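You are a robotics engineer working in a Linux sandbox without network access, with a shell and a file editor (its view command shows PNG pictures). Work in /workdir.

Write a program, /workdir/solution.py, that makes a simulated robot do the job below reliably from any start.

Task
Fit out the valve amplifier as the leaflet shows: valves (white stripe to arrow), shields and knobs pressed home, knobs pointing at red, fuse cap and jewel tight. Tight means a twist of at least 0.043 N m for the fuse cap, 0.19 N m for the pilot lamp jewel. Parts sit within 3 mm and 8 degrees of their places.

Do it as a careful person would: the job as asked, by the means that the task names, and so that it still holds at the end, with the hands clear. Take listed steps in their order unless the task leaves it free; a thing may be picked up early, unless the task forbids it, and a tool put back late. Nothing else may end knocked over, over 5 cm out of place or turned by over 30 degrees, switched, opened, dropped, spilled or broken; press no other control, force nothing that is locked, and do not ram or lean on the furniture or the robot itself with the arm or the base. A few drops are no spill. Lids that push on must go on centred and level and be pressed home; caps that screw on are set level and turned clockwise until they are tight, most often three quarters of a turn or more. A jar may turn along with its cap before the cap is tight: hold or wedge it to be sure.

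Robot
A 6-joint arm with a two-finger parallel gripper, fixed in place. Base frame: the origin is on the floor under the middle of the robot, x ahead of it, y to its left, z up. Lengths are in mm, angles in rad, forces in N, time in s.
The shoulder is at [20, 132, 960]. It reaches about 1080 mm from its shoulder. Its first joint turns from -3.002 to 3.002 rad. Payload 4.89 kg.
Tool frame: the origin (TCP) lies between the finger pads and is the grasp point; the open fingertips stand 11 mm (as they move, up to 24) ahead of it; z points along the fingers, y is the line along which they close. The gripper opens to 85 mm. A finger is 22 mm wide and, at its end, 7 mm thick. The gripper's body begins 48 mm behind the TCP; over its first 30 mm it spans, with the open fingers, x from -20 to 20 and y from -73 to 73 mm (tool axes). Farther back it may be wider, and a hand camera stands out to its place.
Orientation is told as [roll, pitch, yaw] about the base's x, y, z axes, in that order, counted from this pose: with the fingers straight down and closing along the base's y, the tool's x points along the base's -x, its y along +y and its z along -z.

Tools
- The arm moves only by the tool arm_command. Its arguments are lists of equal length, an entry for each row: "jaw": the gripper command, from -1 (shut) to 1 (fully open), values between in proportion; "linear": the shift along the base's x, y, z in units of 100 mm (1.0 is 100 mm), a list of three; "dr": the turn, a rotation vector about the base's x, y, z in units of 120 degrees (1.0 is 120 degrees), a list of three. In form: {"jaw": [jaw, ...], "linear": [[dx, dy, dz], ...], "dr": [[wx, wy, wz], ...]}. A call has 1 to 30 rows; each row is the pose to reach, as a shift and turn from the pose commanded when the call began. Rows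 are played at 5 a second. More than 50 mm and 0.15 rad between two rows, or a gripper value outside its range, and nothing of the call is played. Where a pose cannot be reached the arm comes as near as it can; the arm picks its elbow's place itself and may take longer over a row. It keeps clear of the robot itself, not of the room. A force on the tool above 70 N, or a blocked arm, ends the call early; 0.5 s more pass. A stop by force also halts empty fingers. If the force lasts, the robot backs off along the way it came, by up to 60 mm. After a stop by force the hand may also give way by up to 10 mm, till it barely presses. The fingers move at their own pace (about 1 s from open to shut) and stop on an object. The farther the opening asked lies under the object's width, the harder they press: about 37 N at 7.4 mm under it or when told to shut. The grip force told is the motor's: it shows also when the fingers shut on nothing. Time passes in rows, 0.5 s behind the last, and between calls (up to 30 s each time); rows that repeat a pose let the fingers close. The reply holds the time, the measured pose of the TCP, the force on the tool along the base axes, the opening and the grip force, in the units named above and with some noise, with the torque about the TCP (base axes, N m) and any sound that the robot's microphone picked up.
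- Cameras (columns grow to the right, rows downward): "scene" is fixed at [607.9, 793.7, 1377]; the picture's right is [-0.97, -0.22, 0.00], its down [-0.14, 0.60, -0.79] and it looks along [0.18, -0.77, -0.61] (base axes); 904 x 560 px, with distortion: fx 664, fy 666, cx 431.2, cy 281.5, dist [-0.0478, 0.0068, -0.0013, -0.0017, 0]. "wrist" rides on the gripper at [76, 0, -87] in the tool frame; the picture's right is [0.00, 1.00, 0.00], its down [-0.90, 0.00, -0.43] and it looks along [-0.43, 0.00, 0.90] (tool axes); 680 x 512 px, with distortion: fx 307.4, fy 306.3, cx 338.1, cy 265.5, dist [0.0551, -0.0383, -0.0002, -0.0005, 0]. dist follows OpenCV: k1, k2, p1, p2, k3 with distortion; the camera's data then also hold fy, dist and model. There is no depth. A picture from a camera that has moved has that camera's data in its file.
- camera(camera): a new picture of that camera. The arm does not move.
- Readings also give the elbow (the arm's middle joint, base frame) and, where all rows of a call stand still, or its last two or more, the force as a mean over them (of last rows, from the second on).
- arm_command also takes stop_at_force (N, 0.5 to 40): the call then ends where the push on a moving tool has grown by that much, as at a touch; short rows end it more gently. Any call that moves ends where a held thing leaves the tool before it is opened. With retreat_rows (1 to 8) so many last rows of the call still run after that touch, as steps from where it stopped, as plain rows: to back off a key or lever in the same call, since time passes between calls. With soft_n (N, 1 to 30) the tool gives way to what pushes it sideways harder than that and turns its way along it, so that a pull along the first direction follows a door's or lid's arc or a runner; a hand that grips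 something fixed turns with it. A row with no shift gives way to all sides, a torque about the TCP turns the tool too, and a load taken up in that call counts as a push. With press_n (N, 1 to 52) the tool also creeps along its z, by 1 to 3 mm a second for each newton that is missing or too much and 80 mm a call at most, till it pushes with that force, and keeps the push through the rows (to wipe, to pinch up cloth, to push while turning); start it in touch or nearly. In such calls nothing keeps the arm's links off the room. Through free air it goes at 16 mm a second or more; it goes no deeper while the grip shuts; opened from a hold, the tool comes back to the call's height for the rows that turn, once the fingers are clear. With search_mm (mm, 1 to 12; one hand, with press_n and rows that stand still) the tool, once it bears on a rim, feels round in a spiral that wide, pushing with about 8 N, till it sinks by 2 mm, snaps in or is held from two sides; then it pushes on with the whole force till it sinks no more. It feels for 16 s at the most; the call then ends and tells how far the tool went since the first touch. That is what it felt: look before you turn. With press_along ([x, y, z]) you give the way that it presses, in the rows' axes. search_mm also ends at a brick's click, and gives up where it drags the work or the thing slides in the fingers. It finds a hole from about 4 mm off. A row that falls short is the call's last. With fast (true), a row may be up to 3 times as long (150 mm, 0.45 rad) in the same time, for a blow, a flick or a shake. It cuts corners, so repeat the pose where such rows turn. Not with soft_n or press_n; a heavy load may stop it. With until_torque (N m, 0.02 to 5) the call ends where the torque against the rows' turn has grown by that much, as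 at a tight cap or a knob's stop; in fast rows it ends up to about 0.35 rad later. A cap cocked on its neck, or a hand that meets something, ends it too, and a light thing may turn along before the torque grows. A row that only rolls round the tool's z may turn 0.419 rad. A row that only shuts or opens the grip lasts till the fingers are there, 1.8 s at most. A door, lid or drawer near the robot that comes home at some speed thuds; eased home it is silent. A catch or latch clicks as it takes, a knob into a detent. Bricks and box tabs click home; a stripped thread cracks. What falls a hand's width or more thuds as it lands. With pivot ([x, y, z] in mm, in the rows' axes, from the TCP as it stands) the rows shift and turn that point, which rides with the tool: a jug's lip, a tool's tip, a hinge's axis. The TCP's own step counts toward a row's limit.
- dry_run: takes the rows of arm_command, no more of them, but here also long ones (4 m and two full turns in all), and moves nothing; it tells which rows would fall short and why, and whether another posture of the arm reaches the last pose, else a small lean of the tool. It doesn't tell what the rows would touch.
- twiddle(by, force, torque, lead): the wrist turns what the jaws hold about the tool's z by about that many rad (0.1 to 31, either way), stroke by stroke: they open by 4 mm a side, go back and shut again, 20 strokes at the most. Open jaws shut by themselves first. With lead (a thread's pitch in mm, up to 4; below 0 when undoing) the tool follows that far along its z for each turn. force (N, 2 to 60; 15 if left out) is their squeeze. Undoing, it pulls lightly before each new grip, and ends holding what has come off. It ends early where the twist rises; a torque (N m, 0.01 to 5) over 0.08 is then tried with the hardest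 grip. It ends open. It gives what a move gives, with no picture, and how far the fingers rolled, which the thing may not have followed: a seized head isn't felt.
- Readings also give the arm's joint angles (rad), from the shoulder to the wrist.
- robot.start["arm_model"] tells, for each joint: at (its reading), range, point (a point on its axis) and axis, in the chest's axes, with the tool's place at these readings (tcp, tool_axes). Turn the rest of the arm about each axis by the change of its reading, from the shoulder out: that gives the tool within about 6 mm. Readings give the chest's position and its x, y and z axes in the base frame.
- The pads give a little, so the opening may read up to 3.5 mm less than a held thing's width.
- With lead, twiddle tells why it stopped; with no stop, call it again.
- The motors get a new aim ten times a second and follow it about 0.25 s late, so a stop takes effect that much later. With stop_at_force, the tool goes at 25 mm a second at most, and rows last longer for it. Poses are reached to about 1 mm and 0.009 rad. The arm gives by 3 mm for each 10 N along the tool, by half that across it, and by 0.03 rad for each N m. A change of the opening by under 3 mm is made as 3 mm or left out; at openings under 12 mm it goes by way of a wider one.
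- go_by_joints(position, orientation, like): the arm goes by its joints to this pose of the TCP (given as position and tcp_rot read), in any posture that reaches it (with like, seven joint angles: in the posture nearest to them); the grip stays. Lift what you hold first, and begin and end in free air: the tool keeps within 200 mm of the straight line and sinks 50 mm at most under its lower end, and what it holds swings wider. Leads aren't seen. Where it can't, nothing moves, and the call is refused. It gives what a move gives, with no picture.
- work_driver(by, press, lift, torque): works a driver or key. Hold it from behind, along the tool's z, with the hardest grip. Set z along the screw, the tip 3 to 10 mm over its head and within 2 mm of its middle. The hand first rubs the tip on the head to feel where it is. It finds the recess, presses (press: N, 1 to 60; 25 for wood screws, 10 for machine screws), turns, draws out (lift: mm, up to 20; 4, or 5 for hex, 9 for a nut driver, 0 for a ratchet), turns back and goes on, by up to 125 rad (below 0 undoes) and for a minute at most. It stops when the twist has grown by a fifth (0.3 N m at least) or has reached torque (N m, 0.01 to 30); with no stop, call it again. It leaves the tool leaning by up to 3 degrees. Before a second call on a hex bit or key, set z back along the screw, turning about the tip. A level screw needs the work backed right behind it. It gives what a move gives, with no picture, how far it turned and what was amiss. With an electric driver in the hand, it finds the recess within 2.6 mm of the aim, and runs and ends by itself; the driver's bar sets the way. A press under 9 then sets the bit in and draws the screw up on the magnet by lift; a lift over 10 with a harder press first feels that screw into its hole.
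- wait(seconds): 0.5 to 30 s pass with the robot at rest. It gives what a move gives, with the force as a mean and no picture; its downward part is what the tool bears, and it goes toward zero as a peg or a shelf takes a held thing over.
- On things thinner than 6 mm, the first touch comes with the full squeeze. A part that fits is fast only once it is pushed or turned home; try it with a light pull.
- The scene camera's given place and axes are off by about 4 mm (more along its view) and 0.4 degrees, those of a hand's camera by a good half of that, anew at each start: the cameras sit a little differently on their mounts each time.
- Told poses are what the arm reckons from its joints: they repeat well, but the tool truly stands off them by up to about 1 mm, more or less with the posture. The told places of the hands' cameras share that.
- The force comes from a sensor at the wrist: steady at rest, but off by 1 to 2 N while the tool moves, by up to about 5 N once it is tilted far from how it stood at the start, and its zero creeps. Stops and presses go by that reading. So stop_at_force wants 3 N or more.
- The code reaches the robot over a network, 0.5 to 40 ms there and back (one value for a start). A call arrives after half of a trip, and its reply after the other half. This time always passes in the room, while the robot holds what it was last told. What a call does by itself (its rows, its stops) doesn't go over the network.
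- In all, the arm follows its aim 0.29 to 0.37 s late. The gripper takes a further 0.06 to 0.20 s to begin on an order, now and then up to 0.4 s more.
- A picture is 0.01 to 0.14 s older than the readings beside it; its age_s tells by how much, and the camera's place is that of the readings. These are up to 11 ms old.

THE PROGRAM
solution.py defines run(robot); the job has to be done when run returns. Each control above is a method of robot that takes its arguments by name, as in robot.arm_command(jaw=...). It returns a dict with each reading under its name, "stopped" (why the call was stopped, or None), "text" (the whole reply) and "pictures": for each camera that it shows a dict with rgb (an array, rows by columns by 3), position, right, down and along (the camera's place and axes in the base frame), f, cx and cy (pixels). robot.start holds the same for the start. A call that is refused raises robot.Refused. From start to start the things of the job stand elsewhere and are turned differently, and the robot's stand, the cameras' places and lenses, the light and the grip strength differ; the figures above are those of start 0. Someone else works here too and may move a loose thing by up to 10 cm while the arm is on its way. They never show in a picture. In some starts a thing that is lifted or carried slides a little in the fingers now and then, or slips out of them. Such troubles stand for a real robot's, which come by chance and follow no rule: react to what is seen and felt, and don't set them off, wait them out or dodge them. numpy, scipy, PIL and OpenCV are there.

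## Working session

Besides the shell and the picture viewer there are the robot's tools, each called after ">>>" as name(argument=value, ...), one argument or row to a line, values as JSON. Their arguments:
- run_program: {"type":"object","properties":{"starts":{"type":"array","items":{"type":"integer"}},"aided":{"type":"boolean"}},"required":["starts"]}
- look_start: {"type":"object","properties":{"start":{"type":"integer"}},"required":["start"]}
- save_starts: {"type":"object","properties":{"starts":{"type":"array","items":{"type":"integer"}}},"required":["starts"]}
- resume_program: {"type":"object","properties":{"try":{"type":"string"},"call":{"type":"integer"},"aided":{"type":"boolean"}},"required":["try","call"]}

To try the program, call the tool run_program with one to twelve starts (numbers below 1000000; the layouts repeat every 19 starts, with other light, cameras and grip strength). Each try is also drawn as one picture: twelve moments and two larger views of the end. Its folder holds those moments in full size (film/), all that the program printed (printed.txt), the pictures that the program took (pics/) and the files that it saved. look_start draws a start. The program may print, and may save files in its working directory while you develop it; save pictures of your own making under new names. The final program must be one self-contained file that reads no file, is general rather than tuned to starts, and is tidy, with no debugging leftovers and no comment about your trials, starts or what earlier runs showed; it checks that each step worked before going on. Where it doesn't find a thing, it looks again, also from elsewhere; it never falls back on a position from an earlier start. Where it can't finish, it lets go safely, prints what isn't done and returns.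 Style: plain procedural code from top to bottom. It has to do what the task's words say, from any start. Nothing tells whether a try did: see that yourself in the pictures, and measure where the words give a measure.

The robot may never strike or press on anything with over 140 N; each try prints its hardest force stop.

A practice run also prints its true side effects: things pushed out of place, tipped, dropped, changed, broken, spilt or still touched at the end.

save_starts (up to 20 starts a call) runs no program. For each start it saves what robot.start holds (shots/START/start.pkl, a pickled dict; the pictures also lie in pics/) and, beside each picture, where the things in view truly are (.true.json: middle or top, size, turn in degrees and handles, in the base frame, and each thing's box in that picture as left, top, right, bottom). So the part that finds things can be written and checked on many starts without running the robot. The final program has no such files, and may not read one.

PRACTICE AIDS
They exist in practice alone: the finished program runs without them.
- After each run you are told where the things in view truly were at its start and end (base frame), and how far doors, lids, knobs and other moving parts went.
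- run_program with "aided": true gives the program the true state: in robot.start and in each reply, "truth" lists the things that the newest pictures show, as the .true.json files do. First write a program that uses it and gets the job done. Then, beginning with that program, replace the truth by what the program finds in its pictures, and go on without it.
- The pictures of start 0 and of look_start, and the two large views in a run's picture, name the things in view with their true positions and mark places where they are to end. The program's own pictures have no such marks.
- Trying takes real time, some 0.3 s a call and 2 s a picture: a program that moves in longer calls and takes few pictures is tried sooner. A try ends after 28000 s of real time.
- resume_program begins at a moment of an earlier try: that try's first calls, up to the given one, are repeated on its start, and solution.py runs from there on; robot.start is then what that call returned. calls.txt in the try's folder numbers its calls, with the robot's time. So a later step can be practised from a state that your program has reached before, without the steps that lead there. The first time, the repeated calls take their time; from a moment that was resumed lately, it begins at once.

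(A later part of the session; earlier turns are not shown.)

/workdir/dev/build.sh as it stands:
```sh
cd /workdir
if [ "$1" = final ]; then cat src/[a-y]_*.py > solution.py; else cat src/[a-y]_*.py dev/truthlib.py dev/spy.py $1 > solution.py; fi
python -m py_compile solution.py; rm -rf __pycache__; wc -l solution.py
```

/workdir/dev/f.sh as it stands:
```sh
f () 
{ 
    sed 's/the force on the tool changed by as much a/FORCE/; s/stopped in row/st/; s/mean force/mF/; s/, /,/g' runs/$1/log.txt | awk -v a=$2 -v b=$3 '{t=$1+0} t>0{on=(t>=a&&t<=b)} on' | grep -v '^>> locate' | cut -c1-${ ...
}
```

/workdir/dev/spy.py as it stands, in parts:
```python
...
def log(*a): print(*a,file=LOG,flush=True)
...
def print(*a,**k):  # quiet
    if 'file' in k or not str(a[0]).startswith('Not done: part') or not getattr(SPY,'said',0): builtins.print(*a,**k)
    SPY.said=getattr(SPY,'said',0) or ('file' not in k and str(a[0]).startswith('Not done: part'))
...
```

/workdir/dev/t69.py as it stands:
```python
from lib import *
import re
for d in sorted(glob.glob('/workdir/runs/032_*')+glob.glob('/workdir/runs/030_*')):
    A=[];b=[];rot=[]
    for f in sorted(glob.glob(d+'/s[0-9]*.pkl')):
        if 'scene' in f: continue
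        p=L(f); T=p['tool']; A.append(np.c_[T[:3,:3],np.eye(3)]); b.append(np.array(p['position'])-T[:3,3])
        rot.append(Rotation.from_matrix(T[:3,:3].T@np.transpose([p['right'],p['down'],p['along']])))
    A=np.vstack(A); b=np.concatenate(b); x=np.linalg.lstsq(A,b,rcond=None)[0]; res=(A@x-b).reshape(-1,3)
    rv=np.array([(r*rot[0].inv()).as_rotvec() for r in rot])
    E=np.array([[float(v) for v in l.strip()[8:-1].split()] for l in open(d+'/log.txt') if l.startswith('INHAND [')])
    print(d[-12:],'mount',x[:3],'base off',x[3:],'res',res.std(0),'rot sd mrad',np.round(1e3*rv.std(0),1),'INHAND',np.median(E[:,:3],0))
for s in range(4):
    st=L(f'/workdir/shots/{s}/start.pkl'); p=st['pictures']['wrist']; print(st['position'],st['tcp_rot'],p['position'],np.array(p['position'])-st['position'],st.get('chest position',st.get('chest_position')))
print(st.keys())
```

>>> run_program(
  starts=[119,121,45,33,105,106,103,76],
  aided=true,
)

```text
start 119: the program ran to its end; ended at 1298 s after 563 calls; force stops 0; side effects: none; picture: runs/033_start119/film.png
truly, at the start (base frame, mm): amplifier chassis middle [843.0, -137.0, 801.0], turned 81.0 degrees; mains fuse middle [600.0, -222.0, 760.0], turned -85.0 degrees; preamp valve middle [662.0, 30.0, 781.0], turned -65.0 degrees; preamp valve middle [662.0, -150.0, 781.0], turned -125.0 degrees; valve shield middle [676.0, -270.0, 773.0], turned -61.0 degrees; valve shield middle [685.0, -379.0, 773.0], turned 81.0 degrees; power valve middle [823.0, 145.0, 755.0], turned -173.0 degrees; power valve middle [662.0, -90.0, 790.0], turned -50.0 degrees; rectifier valve middle [662.0, -30.0, 797.0], turned -115.0 degrees; fuse cap middle [617.0, -288.0, 748.0], turned -70.0 degrees; pilot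 lamp jewel middle [592.0, -359.0, 748.0], turned 111.0 degrees; pointer knob middle [688.0, 173.0, 748.0], turned -4.0 degrees; pointer knob middle [593.0, 69.0, 748.0], turned 49.0 degrees; pointer knob middle [589.0, -94.0, 748.0], turned 5.0 degrees
truly, at the end (base frame, mm): amplifier chassis middle [843.0, -137.0, 801.0], turned 81.0 degrees; preamp valve middle [822.0, -281.0, 821.0], turned 81.0 degrees; preamp valve middle [833.0, -212.0, 821.0], turned 81.0 degrees; valve shield middle [832.0, -211.0, 829.0], turned -113.0 degrees; valve shield middle [821.0, -281.0, 829.0], turned 102.0 degrees; power valve middle [853.0, -78.0, 830.0], turned 81.0 degrees; power valve middle [843.0, -142.0, 830.0], turned 82.0 degrees; rectifier valve middle [863.0, -4.0, 837.0], turned 82.0 degrees; fuse cap middle [923.0, -13.0, 816.0], turned -49.0 degrees; pilot lamp jewel middle [912.0, -82.0, 806.0], turned 142.0 degrees; pointer knob middle [898.0, -156.0, 807.0], turned 80.0 degrees; pointer knob middle [879.0, -284.0, 807.0], turned 81.0 degrees; pointer knob middle [889.0, -220.0, 807.0], turned 80.0 degrees; valve block middle [661.0, -30.0, 750.0], turned -90.0 degrees; fuse block middle [600.0, -222.0, 748.0], turned -85.0 degrees
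aside; FAIL rectif 628; FAIL knob 1048; survey | cpu 70

start 121: the program ran to its end; ended at 1419 s after 632 calls; force stops 0; side effects: none; picture: runs/033_start121/film.png
truly, at the start (base frame, mm): amplifier chassis middle [918.0, 264.0, 801.0], turned 95.0 degrees; mains fuse middle [696.0, 181.0, 760.0], turned -83.0 degrees; preamp valve middle [762.0, 330.0, 781.0], turned -65.0 degrees; preamp valve middle [762.0, 150.0, 781.0], turned -125.0 degrees; valve shield middle [759.0, 50.0, 773.0], turned 117.0 degrees; valve shield middle [915.0, -33.0, 773.0], turned 89.0 degrees; power valve middle [669.0, 475.0, 755.0], turned 5.0 degrees; power valve middle [762.0, 210.0, 790.0], turned -50.0 degrees; rectifier valve middle [762.0, 270.0, 797.0], turned -115.0 degrees; fuse cap middle [710.0, 119.0, 748.0], turned -86.0 degrees; pilot lamp jewel middle [706.0, -37.0, 748.0], turned 55.0 degrees; pointer knob middle [767.0, 465.0, 748.0], turned 132.0 degrees; pointer knob middle [674.0, 376.0, 748.0], turned -147.0 degrees; pointer knob middle [678.0, 323.0, 748.0], turned -2.0 degrees
truly, at the end (base frame, mm): amplifier chassis middle [880.0, 259.0, 801.0], turned 94.0 degrees; preamp valve middle [886.0, 185.0, 821.0], turned 96.0 degrees; preamp valve middle [892.0, 115.0, 821.0], turned 94.0 degrees; valve shield middle [886.0, 185.0, 829.0], turned 47.0 degrees; valve shield middle [891.0, 115.0, 829.0], turned 86.0 degrees; power valve middle [876.0, 319.0, 830.0], turned 96.0 degrees; power valve middle [881.0, 255.0, 830.0], turned 96.0 degrees; rectifier valve middle [871.0, 394.0, 837.0], turned 96.0 degrees; fuse cap middle [930.0, 399.0, 816.0], turned -84.0 degrees; pilot lamp jewel middle [935.0, 329.0,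 806.0], turned 89.0 degrees; pointer knob middle [938.0, 254.0, 807.0], turned 93.0 degrees; pointer knob middle [943.0, 189.0, 807.0], turned 93.0 degrees; pointer knob middle [948.0, 124.0, 807.0], turned 94.0 degrees; fuse block middle [696.0, 181.0, 748.0], turned -83.0 degrees; valve block middle [755.0, 269.0, 750.0], turned -87.0 degrees; white patch lead middle [755.0, 600.0, 743.0]
pull 37; aside; aside; aside; survey; aside; aside; aside | cpu 92

start 45: the program ran to its end; ended at 1461 s after 643 calls; force stops 0; side effects: none; picture: runs/033_start45/film.png
truly, at the start (base frame, mm): amplifier chassis middle [918.0, 264.0, 801.0], turned 95.0 degrees; mains fuse middle [696.0, 181.0, 760.0], turned -83.0 degrees; preamp valve middle [762.0, 330.0, 781.0], turned -65.0 degrees; preamp valve middle [762.0, 150.0, 781.0], turned -125.0 degrees; valve shield middle [759.0, 50.0, 773.0], turned 117.0 degrees; valve shield middle [915.0, -33.0, 773.0], turned 89.0 degrees; power valve middle [669.0, 475.0, 755.0], turned 5.0 degrees; power valve middle [762.0, 210.0, 790.0], turned -50.0 degrees; rectifier valve middle [762.0, 270.0, 797.0], turned -115.0 degrees; fuse cap middle [710.0, 119.0, 748.0], turned -86.0 degrees; pilot lamp jewel middle [706.0, -37.0, 748.0], turned 55.0 degrees; pointer knob middle [767.0, 465.0, 748.0], turned 132.0 degrees; pointer knob middle [674.0, 376.0, 748.0], turned -147.0 degrees; pointer knob middle [678.0, 323.0, 748.0], turned -2.0 degrees; fuse block middle [696.0, 181.0, 748.0], turned -83.0 degrees; valve block middle [762.0, 270.0, 750.0], turned -90.0 degrees
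truly, at the end (base frame, mm): amplifier chassis middle [880.0, 258.0, 801.0], turned 94.0 degrees; preamp valve middle [885.0, 183.0, 821.0], turned 95.0 degrees; preamp valve middle [890.0, 114.0, 821.0], turned 95.0 degrees; valve shield middle [885.0, 183.0, 829.0], turned 46.0 degrees; valve shield middle [889.0, 114.0, 829.0], turned 88.0 degrees; power valve middle [877.0, 318.0, 830.0], turned 93.0 degrees; power valve middle [881.0, 253.0, 830.0], turned 95.0 degrees; rectifier valve middle [872.0, 393.0, 837.0], turned 95.0 degrees; fuse cap middle [932.0, 397.0, 816.0], turned -88.0 degrees; pilot lamp jewel middle [936.0, 327.0, 806.0], turned 90.0 degrees; pointer knob middle [938.0, 252.0, 807.0], turned 95.0 degrees; pointer knob middle [942.0, 187.0, 807.0], turned 93.0 degrees; pointer knob middle [946.0, 122.0, 807.0], turned 92.0 degrees; fuse block middle [696.0, 181.0, 748.0], turned -83.0 degrees; valve block middle [756.0, 269.0, 750.0], turned -87.0 degrees
pull 37; aside; aside; aside; survey; aside; aside; aside | cpu 93

start 33: the program ran to its end; ended at 1414 s after 620 calls; force stops 0; side effects: none; picture: runs/033_start33/film.png
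truly, at the start (base frame, mm): amplifier chassis middle [878.0, 291.0, 801.0], turned 94.0 degrees; mains fuse middle [570.0, 263.0, 760.0], turned -92.0 degrees; preamp valve middle [688.0, 379.0, 781.0], turned -76.0 degrees; preamp valve middle [654.0, 202.0, 781.0], turned -136.0 degrees; valve shield middle [738.0, 46.0, 773.0], turned -54.0 degrees; valve shield middle [658.0, 12.0, 773.0], turned -84.0 degrees; power valve middle [764.0, 546.0, 755.0], turned -127.0 degrees; power valve middle [665.0, 261.0, 790.0], turned -61.0 degrees; rectifier valve middle [677.0, 320.0, 797.0], turned -126.0 degrees; fuse cap middle [575.0, 179.0, 748.0], turned -68.0 degrees; pilot lamp jewel middle [572.0, 105.0, 748.0], turned -68.0 degrees; pointer knob middle [650.0, 553.0, 748.0], turned -109.0 degrees; pointer knob middle [574.0, 464.0, 748.0], turned 151.0 degrees; pointer knob middle [582.0, 359.0, 748.0], turned 141.0 degrees; fuse block middle [570.0, 263.0, 748.0], turned -92.0 degrees
truly, at the end (base frame, mm): amplifier chassis middle [866.0, 288.0, 801.0], turned 94.0 degrees; preamp valve middle [871.0, 214.0, 821.0], turned 93.0 degrees; valve shield middle [870.0, 214.0, 829.0], turned 53.0 degrees; valve shield middle [875.0, 144.0, 829.0], turned -80.0 degrees; power valve middle [862.0, 348.0, 830.0], turned 92.0 degrees; power valve middle [867.0, 284.0, 830.0], turned 94.0 degrees; rectifier valve middle [858.0, 423.0, 837.0], turned 92.0 degrees; fuse cap middle [917.0, 427.0, 816.0], turned -90.0 degrees; pilot lamp jewel middle [922.0, 357.0, 806.0], turned -55.0 degrees; pointer knob middle [923.0, 282.0, 807.0], turned 94.0 degrees; pointer knob middle [927.0, 217.0, 807.0], turned 94.0 degrees; pointer knob middle [931.0, 152.0, 807.0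], turned 94.0 degrees; fuse block middle [570.0, 263.0, 748.0], turned -92.0 degrees; valve block middle [677.0, 320.0, 750.0], turned -101.0 degrees
misplaced power valve [793.1 525.4 756.1] t91 err [-5.3  3.  -0.5 -0.  -0.1]; pull 12; survey; aside; 565.8 travel<carry stopped in row 6: the held thing left the tool; the commanded pose is now the measured one; aside?; survey; aside; inhand power valve [ 0.8  0.4 -0.4 -4.6 -0.2] 709.5 | cpu 96

start 105: the program ran to its end; ended at 1497 s after 650 calls; force stops 0; side effects: none; picture: runs/033_start105/film.png
truly, at the start (base frame, mm): amplifier chassis middle [985.0, 148.0, 801.0], turned 90.0 degrees; mains fuse middle [697.0, 188.0, 760.0], turned -97.0 degrees; preamp valve middle [889.0, 373.0, 774.0], turned -157.0 degrees; preamp valve middle [762.0, 150.0, 781.0], turned -125.0 degrees; valve shield middle [766.0, 70.0, 773.0], turned -96.0 degrees; valve shield middle [832.0, -32.0, 773.0], turned -128.0 degrees; power valve middle [752.0, 459.0, 755.0], turned 54.0 degrees; power valve middle [762.0, 210.0, 790.0], turned -50.0 degrees; rectifier valve middle [847.0, 269.0, 758.0], turned 59.0 degrees; fuse cap middle [834.0, 29.0, 748.0], turned -52.0 degrees; pilot lamp jewel middle [754.0, 12.0, 748.0], turned -108.0 degrees; pointer knob middle [784.0, 534.0, 748.0], turned -170.0 degrees; pointer knob middle [689.0, 330.0, 748.0], turned -158.0 degrees; pointer knob middle [688.0, 266.0, 748.0], turned -32.0 degrees
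truly, at the end (base frame, mm): amplifier chassis middle [967.0, 145.0, 801.0], turned 89.0 degrees; preamp valve middle [967.0, 70.0, 821.0], turned 89.0 degrees; valve shield middle [966.0, 70.0, 829.0], turned -169.0 degrees; valve shield middle [965.0, 0.0, 829.0], turned -130.0 degrees; power valve middle [969.0, 205.0, 830.0], turned 89.0 degrees; power valve middle [968.0, 140.0, 830.0], turned 90.0 degrees; rectifier valve middle [969.0, 280.0, 837.0], turned 86.0 degrees; fuse cap middle [1029.0, 279.0, 816.0], turned -13.0 degrees; pilot lamp jewel middle [1028.0, 209.0, 807.0], turned -85.0 degrees; pointer knob middle [1023.0, 4.0, 807.0], turned 89.0 degrees; pointer knob middle [1025.0, 134.0, 807.0], turned 89.0 degrees; fuse block middle [697.0, 188.0, 748.0], turned -97.0 degrees; valve block middle [762.0, 270.0, 750.0], turned -90.0 degrees
pull 67; aside; aside; aside; survey; aside; notthere knob [-54.6  -6.6   0.  -10.4   0. ] 1255.2; FAIL knob 1255; survey; 1492.4 move<push_chassis_back stopped in row 5: the held thing left the tool; the commanded pose is now the measured one | cpu 94

start 106: the program ran to its end; ended at 1552 s after 679 calls; force stops 0; side effects: none; picture: runs/033_start106/film.png
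truly, at the start (base frame, mm): amplifier chassis middle [931.0, 341.0, 801.0], turned 87.0 degrees; mains fuse middle [642.0, 195.0, 760.0], turned -97.0 degrees; preamp valve middle [771.0, 236.0, 774.0], turned -6.0 degrees; preamp valve middle [739.0, 71.0, 755.0], turned 178.0 degrees; valve shield middle [818.0, 108.0, 773.0], turned 62.0 degrees; valve shield middle [805.0, 8.0, 773.0], turned -162.0 degrees; power valve middle [620.0, 386.0, 755.0], turned 88.0 degrees; power valve middle [712.0, 210.0, 790.0], turned -50.0 degrees; rectifier valve middle [712.0, 270.0, 797.0], turned -115.0 degrees; fuse cap middle [720.0, -14.0, 748.0], turned -128.0 degrees; pilot lamp jewel middle [671.0, -8.0, 748.0], turned -83.0 degrees; pointer knob middle [783.0, 376.0, 748.0], turned 104.0 degrees; pointer knob middle [645.0, 443.0, 748.0], turned 56.0 degrees; pointer knob middle [627.0, 307.0, 748.0], turned -32.0 degrees; fuse block middle [642.0, 195.0, 748.0], turned -97.0 degrees; valve block middle [712.0, 270.0, 750.0], turned -90.0 degrees
truly, at the end (base frame, mm): amplifier chassis middle [911.0, 340.0, 801.0], turned 87.0 degrees; preamp valve middle [903.0, 195.0, 821.0], turned 87.0 degrees; preamp valve middle [907.0, 265.0, 821.0], turned 87.0 degrees; valve shield middle [907.0, 265.0, 829.0], turned 106.0 degrees; valve shield middle [903.0, 195.0, 829.0], turned -145.0 degrees; power valve middle [911.0, 335.0, 830.0], turned 87.0 degrees; power valve middle [915.0, 400.0, 830.0], turned 88.0 degrees; rectifier valve middle [919.0, 475.0, 837.0], turned 86.0 degrees; fuse cap middle [978.0, 472.0, 816.0], turned -113.0 degrees; pilot lamp jewel middle [974.0, 402.0, 807.0], turned -76.0 degrees; pointer knob middle [964.0, 262.0, 807.0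], turned 88.0 degrees; pointer knob middle [961.0, 198.0, 807.0], turned 84.0 degrees; pointer knob middle [968.0, 327.0, 807.0], turned 89.0 degrees; valve block middle [693.0, 271.0, 750.0], turned -94.0 degrees; fuse block middle [642.0, 195.0, 748.0], turned -97.0 degrees; white patch lead middle [705.0, 600.0, 743.0]
pull 112; aside; aside; aside; aside; aside; survey; misplaced fuse block [645. 199. 756.] t0 err [-3.2 -3.9  1.   0.   0. ]; misplaced fuse [645. 199. 744.] t0 err [-3.2 -3.9  0.   0.   0. ]; aside; aside; FAIL rectif 900; 1547.9 move<push_chassis_back stopped in row 5: the held thing left the tool; the commanded pose is now the measured one | cpu 100

start 103: the program ran to its end; ended at 1054 s after 467 calls; force stops 0; side effects: none; picture: runs/033_start103/film.png
truly, at the start (base frame, mm): amplifier chassis middle [692.0, -544.0, 801.0], turned -144.0 degrees; mains fuse middle [491.0, -353.0, 760.0], turned -139.0 degrees; preamp valve middle [631.0, -305.0, 781.0], turned -110.0 degrees; preamp valve middle [441.0, -536.0, 774.0], turned -8.0 degrees; valve shield middle [397.0, -465.0, 773.0], turned -129.0 degrees; valve shield middle [334.0, -582.0, 773.0], turned 68.0 degrees; power valve middle [716.0, -174.0, 755.0], turned 60.0 degrees; power valve middle [546.0, -390.0, 790.0], turned -95.0 degrees; rectifier valve middle [588.0, -348.0, 797.0], turned -160.0 degrees; fuse cap middle [435.0, -386.0, 748.0], turned 72.0 degrees; pilot lamp jewel middle [365.0, -427.0, 748.0], turned 134.0 degrees; pointer knob middle [637.0, -205.0, 748.0], turned -121.0 degrees; pointer knob middle [567.0, -233.0, 748.0], turned 66.0 degrees; pointer knob middle [518.0, -278.0, 748.0], turned -67.0 degrees; fuse block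 middle [491.0, -353.0, 748.0], turned -139.0 degrees; valve block middle [588.0, -348.0, 750.0], turned -135.0 degrees
truly, at the end (base frame, mm): amplifier chassis middle [692.0, -544.0, 801.0], turned -144.0 degrees; preamp valve middle [752.0, -500.0, 821.0], turned -143.0 degrees; valve shield middle [809.0, -458.0, 829.0], turned -104.0 degrees; valve shield middle [752.0, -500.0, 829.0], turned 174.0 degrees; power valve middle [643.0, -579.0, 830.0], turned -145.0 degrees; power valve middle [696.0, -541.0, 830.0], turned -143.0 degrees; rectifier valve middle [583.0, -624.0, 837.0], turned -143.0 degrees; fuse cap middle [547.0, -575.0, 816.0], turned 108.0 degrees; pilot lamp jewel middle [604.0, -534.0, 807.0], turned 157.0 degrees; pointer knob middle [771.0, -415.0, 807.0], turned -142.0 degrees; pointer knob middle [666.0, -492.0, 807.0], turned -141.0 degrees; pointer knob middle [718.0, -453.0, 807.0], turned -145.0 degrees; valve block middle [588.0, -348.0, 750.0], turned -135.0 degrees; fuse block middle [491.0, -353.0, 748.0], turned -139.0 degrees; white patch lead middle [817.0, -109.0, 743.0]; white patch plug middle [884.0, -210.0, 747.0], turned -135.0 degrees
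aside | cpu 47

start 76: the program ran to its end; ended at 1144 s after 507 calls; force stops 0; side effects: none; picture: runs/033_start76/film.png
truly, at the start (base frame, mm): amplifier chassis middle [856.0, 202.0, 801.0], turned 87.0 degrees; mains fuse middle [686.0, 50.0, 760.0], turned -84.0 degrees; preamp valve middle [706.0, 303.0, 781.0], turned -66.0 degrees; preamp valve middle [705.0, 123.0, 781.0], turned -126.0 degrees; valve shield middle [794.0, -62.0, 773.0], turned -118.0 degrees; valve shield middle [680.0, -184.0, 773.0], turned -76.0 degrees; power valve middle [707.0, 363.0, 790.0], turned -106.0 degrees; power valve middle [705.0, 183.0, 790.0], turned -51.0 degrees; rectifier valve middle [706.0, 243.0, 797.0], turned -116.0 degrees; fuse cap middle [639.0, 144.0, 748.0], turned -155.0 degrees; pilot lamp jewel middle [618.0, -61.0, 748.0], turned -74.0 degrees; pointer knob middle [640.0, 361.0, 748.0], turned -46.0 degrees; pointer knob middle [634.0, 288.0, 748.0], turned -139.0 degrees; pointer knob middle [641.0, 206.0, 748.0], turned -16.0 degrees; valve block middle [706.0, 243.0, 750.0], turned -91.0 degrees
truly, at the end (base frame, mm): amplifier chassis middle [856.0, 202.0, 801.0], turned 87.0 degrees; preamp valve middle [853.0, 127.0, 821.0], turned 88.0 degrees; valve shield middle [853.0, 127.0, 829.0], turned -15.0 degrees; valve shield middle [850.0, 57.0, 829.0], turned -70.0 degrees; power valve middle [857.0, 197.0, 830.0], turned 88.0 degrees; power valve middle [860.0, 262.0, 830.0], turned 86.0 degrees; rectifier valve middle [863.0, 337.0, 837.0], turned 89.0 degrees; fuse cap middle [923.0, 334.0, 816.0], turned -158.0 degrees; pilot lamp jewel middle [919.0, 264.0, 807.0], turned -52.0 degrees; pointer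 knob middle [910.0, 124.0, 807.0], turned 88.0 degrees; pointer knob middle [907.0, 59.0, 807.0], turned 88.0 degrees; pointer knob middle [913.0, 189.0, 807.0], turned 87.0 degrees; valve block middle [706.0, 243.0, 750.0], turned -91.0 degrees; fuse block middle [686.0, 50.0, 748.0], turned -84.0 degrees; white patch lead middle [705.0, 550.0, 743.0]
FAIL preamp 143 | cpu 60
```

```bash
cd /workdir && sh dev/build.sh final && python3 dev/lint.py; . dev/f.sh; sed -i "s#glob.glob('/workdir/runs/032_\*')+glob.glob('/workdir/runs/030_\*')#glob.glob('/workdir/runs/033_*')#" dev/t69.py; (cd dev; python3 t69.py | head -8 | sed 's/mount.*base/base/; s/res.*INHAND/INHAND/'); f 033_start119 592 622 150 | grep -v "^PIC"; echo; f 033_start106 862 893 150| grep -v "^PIC"; echo; f 033_start76 108 137 150 | grep -v "^PIC"; echo; f 033_start105 1480 1500 160; for r in 030 033; do echo $r $(cat runs/${r}_*/log.txt | grep -c search_mm) of $(cat runs/${r}_*/log.txt | grep -c ">> fit"); done
```

```text
1755 solution.py
unused ['run']
run unused set() undefined {'refusal'} shadows set()
long []
nodoc ['shift', 'turn', 'measured', 'look_from']
033_start103 base off [-0.02 -1.11 -0.53] INHAND [-0.3  0.1  0. ]
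033_start105 base off [ 1.06 -0.42 -0.42] INHAND [ 0.4 -0.6 -0.3]
033_start106 base off [ 0.7   0.94 -0.21] INHAND [ 0.3  -0.05 -0.05]
033_start119 base off [0.85 0.26 0.01] INHAND [ 0.5  -0.05 -0.25]
033_start121 base off [ 0.29  0.89 -0.29] INHAND [0.5 0.5 0.1]
/033_start33 base off [ 0.82  0.81 -0.35] INHAND [0.5 0.4 0. ]
/033_start45 base off [ 1.12 -0.51 -0.64] INHAND [ 0.6  0.1 -0.3]
/033_start76 base off [-0.38 -1.23 -0.48] INHAND [0.75 0.25 0.2 ]
593.4 press<feel_into 4 {'press_n': 1} [859.5,-10.8,860.8] e [-0.7,0.1,0.2] 0.006 F [4.7,1.0,0.3] Tz -0.06 op 37.7 
596.9 press<press_home 14 {'press_n': 27} [860.0,-11.5,860.5] e [-0.3,-0.6,-0.3] 0.007 F [-1.3,1.5,25.7] Tz 0.0 op 37.7 
598.8 press<press_home 6 {'press_n': 1} [860.0,-11.2,860.7] e [0.3,0.3,0.2] 0.007 F [4.5,0.7,1.8] Tz -0.06 op 37.7 
602.2 press<press_home 14 {'press_n': 35} [861.1,-11.5,860.1] e [0.4,-0.1,-0.6] 0.008 F [-1.9,0.4,34.1] Tz -0.01 op 37.7 
604.1 press<press_home 6 {'press_n': 1} [861.3,-11.2,860.4] e [0.6,0.5,0.3] 0.008 F [5.3,0.9,1.7] Tz -0.07 op 37.7 
611.9 travel<carry 31  [662.2,-30.3,854.3] e [-0.2,-0.4,-0.3] 0.003 F [0.1,0.9,0.0] Tz 0.0 op 37.7 
613.0 move<feel_into 2  [662.4,-30.1,852.5] e [0.0,-0.2,-0.1] 0.003 F [0.0,1.3,-0.4] Tz 0.01 op 37.7 
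615.3 feel_into<put_down 12 {'stop_at_force': 5} [662.3,-30.2,828.0] e [-0.1,-0.3,13.4] 0.004 F [0.7,1.1,0.9] Tz 0.0 op 37.7 st 9: FORCEs was asked; t
617.6 press<feel_into 8 {'press_n': 7} [662.8,-30.2,827.8] e [0.4,-0.0,-0.2] 0.002 F [-0.2,1.7,5.3] Tz -0.01 op 37.7 
619.3 press<feel_into 5 {'press_n': 7} [662.8,-30.2,827.8] e [0.1,-0.1,0.0] 0.0 F [0.0,2.0,6.9] Tz -0.01 op 37.7 

862.9 take<fit 8 {'stop_at_force': 8} [697.5,331.3,816.0] e [-0.3,0.5,-0.5] 0.007 F [0.7,-0.5,0.8] Tz 0.02 op 52.0 
864.3 set_fingers<take 1  [697.5,331.3,816.2] e [-0.3,0.5,-0.3] 0.006 F [1.0,-0.4,1.1] Tz 0.01 op 38.0 
865.8 move<take 4  [697.4,331.2,838.4] e [-0.4,0.4,-0.1] 0.007 F [0.9,-0.3,-1.3] Tz 0.0 op 38.0 
875.2 travel<carry 40  [828.7,479.6,894.6] e [-0.5,0.2,0.1] 0.006 F [0.1,-0.9,-0.4] Tz 0.01 op 38.0 
INHAND [ 0.5  0.5  0.7 -0.5 -0.3]
>> check_aim 0.1s [ 0.5  0.5  0.7 -0.3 -0.3]
876.4 move<feel_into 2  [828.9,479.5,892.5] e [-0.3,0.3,-0.0] 0.006 F [0.2,-0.6,-0.1] Tz 0.03 op 38.0 
878.9 feel_into<fit 12 {'stop_at_force': 5} [829.1,479.2,866.8] e [-0.1,-0.0,12.3] 0.006 F [0.3,-1.3,1.3] Tz 0.02 op 38.0 st 10: FORCEs was asked; the
882.3 press<press_home 14 {'press_n': 27} [828.6,479.2,866.7] e [-0.5,0.1,-0.1] 0.009 F [-3.6,-3.1,26.9] Tz 0.01 op 38.0 
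884.1 press<press_home 6 {'press_n': 1} [828.2,479.1,867.2] e [0.3,0.3,0.5] 0.01 F [-0.2,-0.2,0.6] Tz 0.01 op 38.0 

117.0 travel<carry 42  [851.0,59.5,883.5] e [-0.4,0.5,-0.0] 0.003 F [-0.3,0.1,0.3] Tz -0.01 op 27.2 
INHAND [ 1.1  0.4  0.5 -1.2 -0.1]
>> check_aim 0.1s [ 1.1  0.4  0.5  0.5 -0.1]
118.1 move<feel_into 2  [850.2,59.4,882.2] e [-0.8,0.7,0.7] 0.003 F [-0.3,0.3,0.5] Tz -0.01 op 27.2 
120.5 feel_into<fit 12 {'stop_at_force': 5} [851.5,58.8,855.9] e [0.5,0.1,12.4] 0.003 F [0.0,0.5,1.4] Tz 0.0 op 27.2 st 9: FORCEs was asked; the comma
123.9 press<press_home 14 {'press_n': 27} [851.5,58.9,855.9] e [-0.1,0.0,0.0] 0.004 F [-6.5,0.3,25.9] Tz 0.0 op 27.2 
125.8 press<press_home 6 {'press_n': 1} [850.7,59.0,856.3] e [0.3,0.1,0.4] 0.003 F [0.1,1.4,1.8] Tz 0.0 op 27.2 
136.8 travel<carry 44  [705.3,301.4,844.4] e [-0.1,-0.4,-0.1] 0.004 F [-0.2,0.3,0.3] Tz 0.0 op 27.2 

1491.1 move<push_chassis_back 73  [858.9,138.9,782.3] e [-12.0,2.1,1.3] 0.022 F [-42.0,0.2,9.8] Tz 0.35 op 87.5 
1492.4 move<push_chassis_back 7  [849.2,137.7,781.3] e [8.3,0.0,0.3] 0.002 F [-0.7,-0.1,0.2] Tz 0.03 op 85.2 st 5: the held thing left the tool; the commanded p
NOTE 1492.4 move<push_chassis_back st 5: the held thing left the tool; the commanded pose is now the measured one
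1496.5 travel<run 17  [735.1,145.1,1000.6] e [0.1,0.1,0.6] 0.004 F [-0.1,-0.6,0.5] Tz 0.03 op 85.2 
030 26 of 68
033 24 of 109
```

View /workdir/runs/033_start105/film.png

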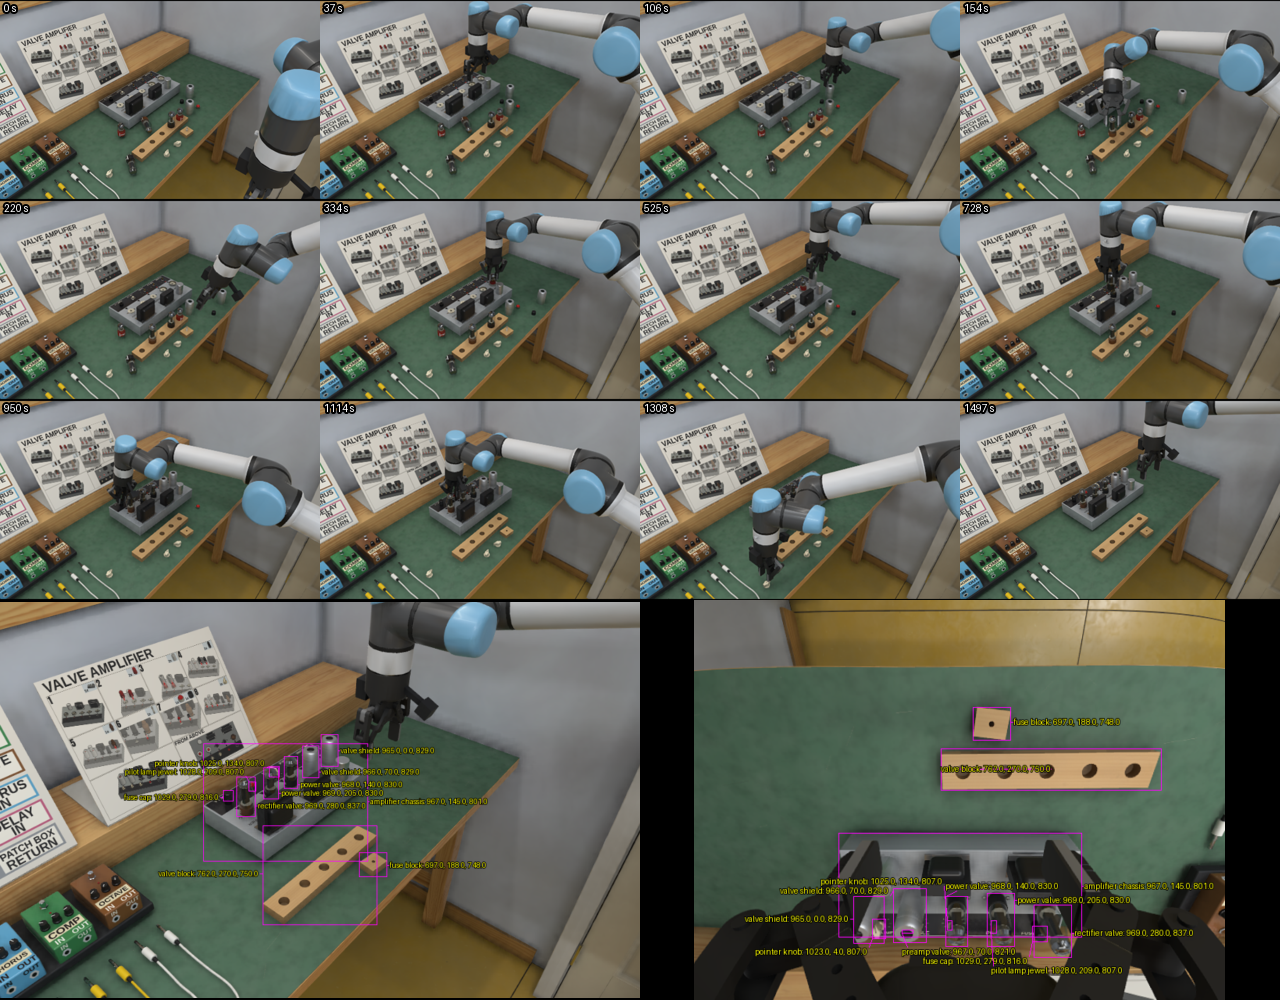

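```bash
cd /workdir && cat > dev/t70.py <<'E'
import glob,re,sys,numpy as np,collections
R=collections.defaultdict(list)
for d in sorted(sum((glob.glob('/workdir/runs/'+p) for p in sys.argv[1:]),[])):
    try: lines=open(d+'/log.txt').read().split('\n')
    except: continue
    cur=None
    for l in lines:
        if l.startswith('====='): kind=l[6:].split(' (')[0]
        m=re.search(r'\[([-\d.]+), ([-\d.]+), ([-\d.]+)\] e \[([-\d.]+), ([-\d.]+), ([-\d.]+)\]',l)
        if m and 'feel_into<fit' in l: g=float(m[3])-float(m[6])+1; cur=dict(h=[float(m[3])-g],search=0,ph=[])
        elif m and cur and 'press<feel_into' in l:
            if 'search' in l: cur['search']=cur['h'][-1]
            cur['h'].append(float(m[3])-g)
        elif m and cur and 'press<press_home' in l: cur['ph'].append(float(m[3])-g)
        elif l.startswith('>> fit') and cur: R['valve' if 'valve' in kind else kind].append((cur['h'][0],cur['h'][-1],cur['search'],'True' in l,cur['ph'][-1] if cur['ph'] else np.nan,d[-12:])); cur=None
def hist(x): 
    c=collections.Counter(np.floor(np.array(x)*2)/2); return ' '.join(f'{k:g}:{c[k]}' for k in sorted(c))
for k,v in R.items():
    print(k,len(v)); print('  ok, rest at  ',hist([r[1] for r in v if r[3]])); print('  searched from',hist([r[2] for r in v if r[2]])); print('  failed',[(round(r[1],1),bool(r[2]),round(r[4],1),r[5][:4]+r[5][-3:]) for r in v if not r[3]])
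E
python3 dev/t70.py '02[0-7]_*' '03[0-3]_*'; python3 dev/t70.py '033_*' | grep -v failed
```

```text
valve 325
  ok, rest at   5:2 5.5:4 6:59 6.5:52 7:39 7.5:17 8:8 8.5:12 9:13 9.5:28 10:39 10.5:20 11:17 11.5:6
  searched from -28:1 -27.5:3 -27:1 11.5:27 12:55 12.5:27 13:11 13.5:1 14:4 14.5:6 15:1 15.5:1 16:4 16.5:1
  failed [(-39.2, True, 4.1, '/020t33'), (-39.1, True, 4.2, '/020t45'), (-39.1, True, 4.1, '/025t76'), (11.3, False, 11.0, '/026t82'), (10.8, False, 11.9, '032_121'), (-38.1, True, 3.9, '/032t76'), (11.3, False, 11.7, '033_106'), (-38.3, True, 5.8, '033_119'), (11.4, False, 11.8, '/033t76')]
shield 149
  ok, rest at   -1.5:1 0:2 0.5:4 1:31 1.5:33 2:10 4:1 5:1 5.5:1 7.5:7 8:3 8.5:12 9:8 9.5:7 10:6 10.5:4
  searched from 57:6 57.5:7 58:3 58.5:1 60:1
  failed [(53.2, True, 43.7, '/022t58'), (57.3, True, nan, '/023t61'), (57.7, True, nan, '/023t61'), (57.9, True, nan, '/023t61'), (57.3, True, nan, '/023t61'), (58.6, True, nan, '/023t61'), (57.7, True, nan, '/023t61'), (57.0, True, nan, '/023t61'), (57.5, True, nan, '/023t68'), (56.3, True, nan, '/023t68'), (57.3, True, nan, '/023t68'), (57.2, True, nan, '/023t68'), (56.7, True, nan, '/023t68'), (57.7, True, nan, '/023t68'), (57.7, True, nan, '/023t68'), (56.7, True, nan, '/023t68'), (56.8, True, nan, '/023t68'), (58.1, True, nan, '/023t68')]
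fuse 36
  ok, rest at   -9:1 -8.5:1 -8:1 -7.5:1 -6.5:1 -5.5:1 -3.5:1 -2:1 -1.5:9 -1:11 -0.5:1 0:1 1:1 2:1 2.5:1 4:1 5.5:1 6.5:1
  searched from 7:1 14:2
  failed []
fuse cap 49
  ok, rest at   1:2 1.5:1 2:6 2.5:11 3:11
  searched from 8.5:3 9:11 9.5:4
  failed [(9.3, True, nan, '/026t82'), (9.8, True, nan, '/026t82'), (9.7, True, nan, '/026t82'), (9.7, True, nan, '/026t82'), (9.6, True, nan, '/026t82'), (9.4, True, nan, '/026t82'), (10.4, True, nan, '/026t82'), (9.8, True, nan, '/026t82'), (10.4, True, nan, '/026t82'), (8.0, True, nan, '/027t92'), (9.7, True, nan, '/027t92'), (9.7, True, nan, '/027t92'), (9.8, True, nan, '/027t92'), (9.6, True, nan, '/027t92'), (9.1, True, nan, '/027t92'), (9.6, True, nan, '/027t92'), (9.9, True, nan, '/027t92'), (9.4, True, nan, '/027t92')]
jewel 31
  ok, rest at   1.5:5 2:17 2.5:3 3:2 3.5:1
  searched from 
  failed [(1.5, False, nan, '/020t43'), (2.6, False, nan, '/020t55'), (2.4, False, nan, '/026t91')]
knob 84
  ok, rest at   -1:2 -0.5:3 0:1 0.5:1 1:34 1.5:20 2:11 2.5:1 3.5:1 4.5:1 5:2 6:1 6.5:2 7.5:3
  searched from 8:1 8.5:2 9.5:1 10:6
  failed [(7.8, False, -2.3, '030_126')]
valve 43
  ok, rest at   6:12 6.5:8 7:6 7.5:3 8:2 9.5:2 10:6 11:1
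  searched from -27:1 11.5:7 12:10 12.5:2 13:1
shield 16
  ok, rest at   1:6 1.5:6 2:1 4:1 9:1 9.5:1
  searched from 
fuse 8
  ok, rest at   -9:1 -5.5:1 -1.5:2 -1:3 2.5:1
  searched from 
fuse cap 8
  ok, rest at   1:1 2:1 2.5:3 3:3
  searched from 
jewel 8
  ok, rest at   1.5:2 2:3 2.5:1 3:2
  searched from 
knob 24
  ok, rest at   -0.5:1 1:13 1.5:6 2:3 7.5:1
  searched from 8.5:1 10:1
```

```bash
cd /workdir && sh dev/build.sh final && cp solution.py v/solution_034.py && rm -rf v/src_034 && cp -r src v/src_034 && diff v/solution_028.py solution.py; grep -n "truth\|pickle\|open(" solution.py
```

```text
1755 solution.py
60c60
< CAMERA_OUT = 76.0
---
> WRIST_CAMERA = (75.7, 0.0, -87.0)
258c258
< # The rectifier's glass has sixteen faces, and it rolls in the fingers unless the pads lie on two of them.
---
> # A valve's glass has sixteen faces, and it readily rolls in the fingers unless the pads lie on two of them.
265c265
<     if kind == "rectifier valve":
---
>     if kind in VALVES:
437c437,440
<     """A picture without its distortion, with the hand and the blank border marked as hidden."""
---
>     """A picture without its distortion, with the hand and the blank border marked as hidden.
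> 
>     The wrist camera is placed by the hand's own reading, so that what it sees agrees with where the hand goes.
>     """
442c445,446
<     view.told[:3] = np.transpose([shot["right"], shot["down"], shot["along"], shot["position"]])
---
>     position = placed(measured(job), WRIST_CAMERA) if camera == "wrist" else shot["position"]
>     view.told[:3] = np.transpose([shot["right"], shot["down"], shot["along"], position])
1074a1079
> STRIPE = np.radians(-91)
1080c1085
<     points = placed(pose @ turn(0, 0, -np.pi / 2), [ring(15.9, height, 180) for height in np.linspace(2, 16, 12)])
---
>     points = placed(pose @ turn(0, 0, STRIPE), [ring(15.9, height, 180) for height in np.linspace(2, 16, 12)])
1172c1177
<     tools = [within_reach(off_wall(job, sight @ turn(0, 0, off) @ shift(CAMERA_OUT - offset, 0, height) @ FINGERS_DOWN))
---
>     tools = [within_reach(off_wall(job, sight @ turn(0, 0, off) @ shift(WRIST_CAMERA[0] - offset, 0, height) @ FINGERS_DOWN))
1572a1578,1586
> def check_aim(job):
>     """Looks where the chassis is now, and whether a valve has rolled in the fingers. Seen so steeply, a roll counts for half."""
>     part, view = job.held, take_picture(job)
>     locate_chassis(job, [view], (4,))
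>     if part.kind in VALVES:
>         roll = stripe_angle(job, part, measured(job) @ inverse(part.grasp), [view], 13) or 0
>         part.grasp = turn(0, 0, -roll / 2) @ part.grasp
> 
> 
1578c1592
<         locate_chassis(job, [take_picture(job)], (4,))
---
>         check_aim(job)
```

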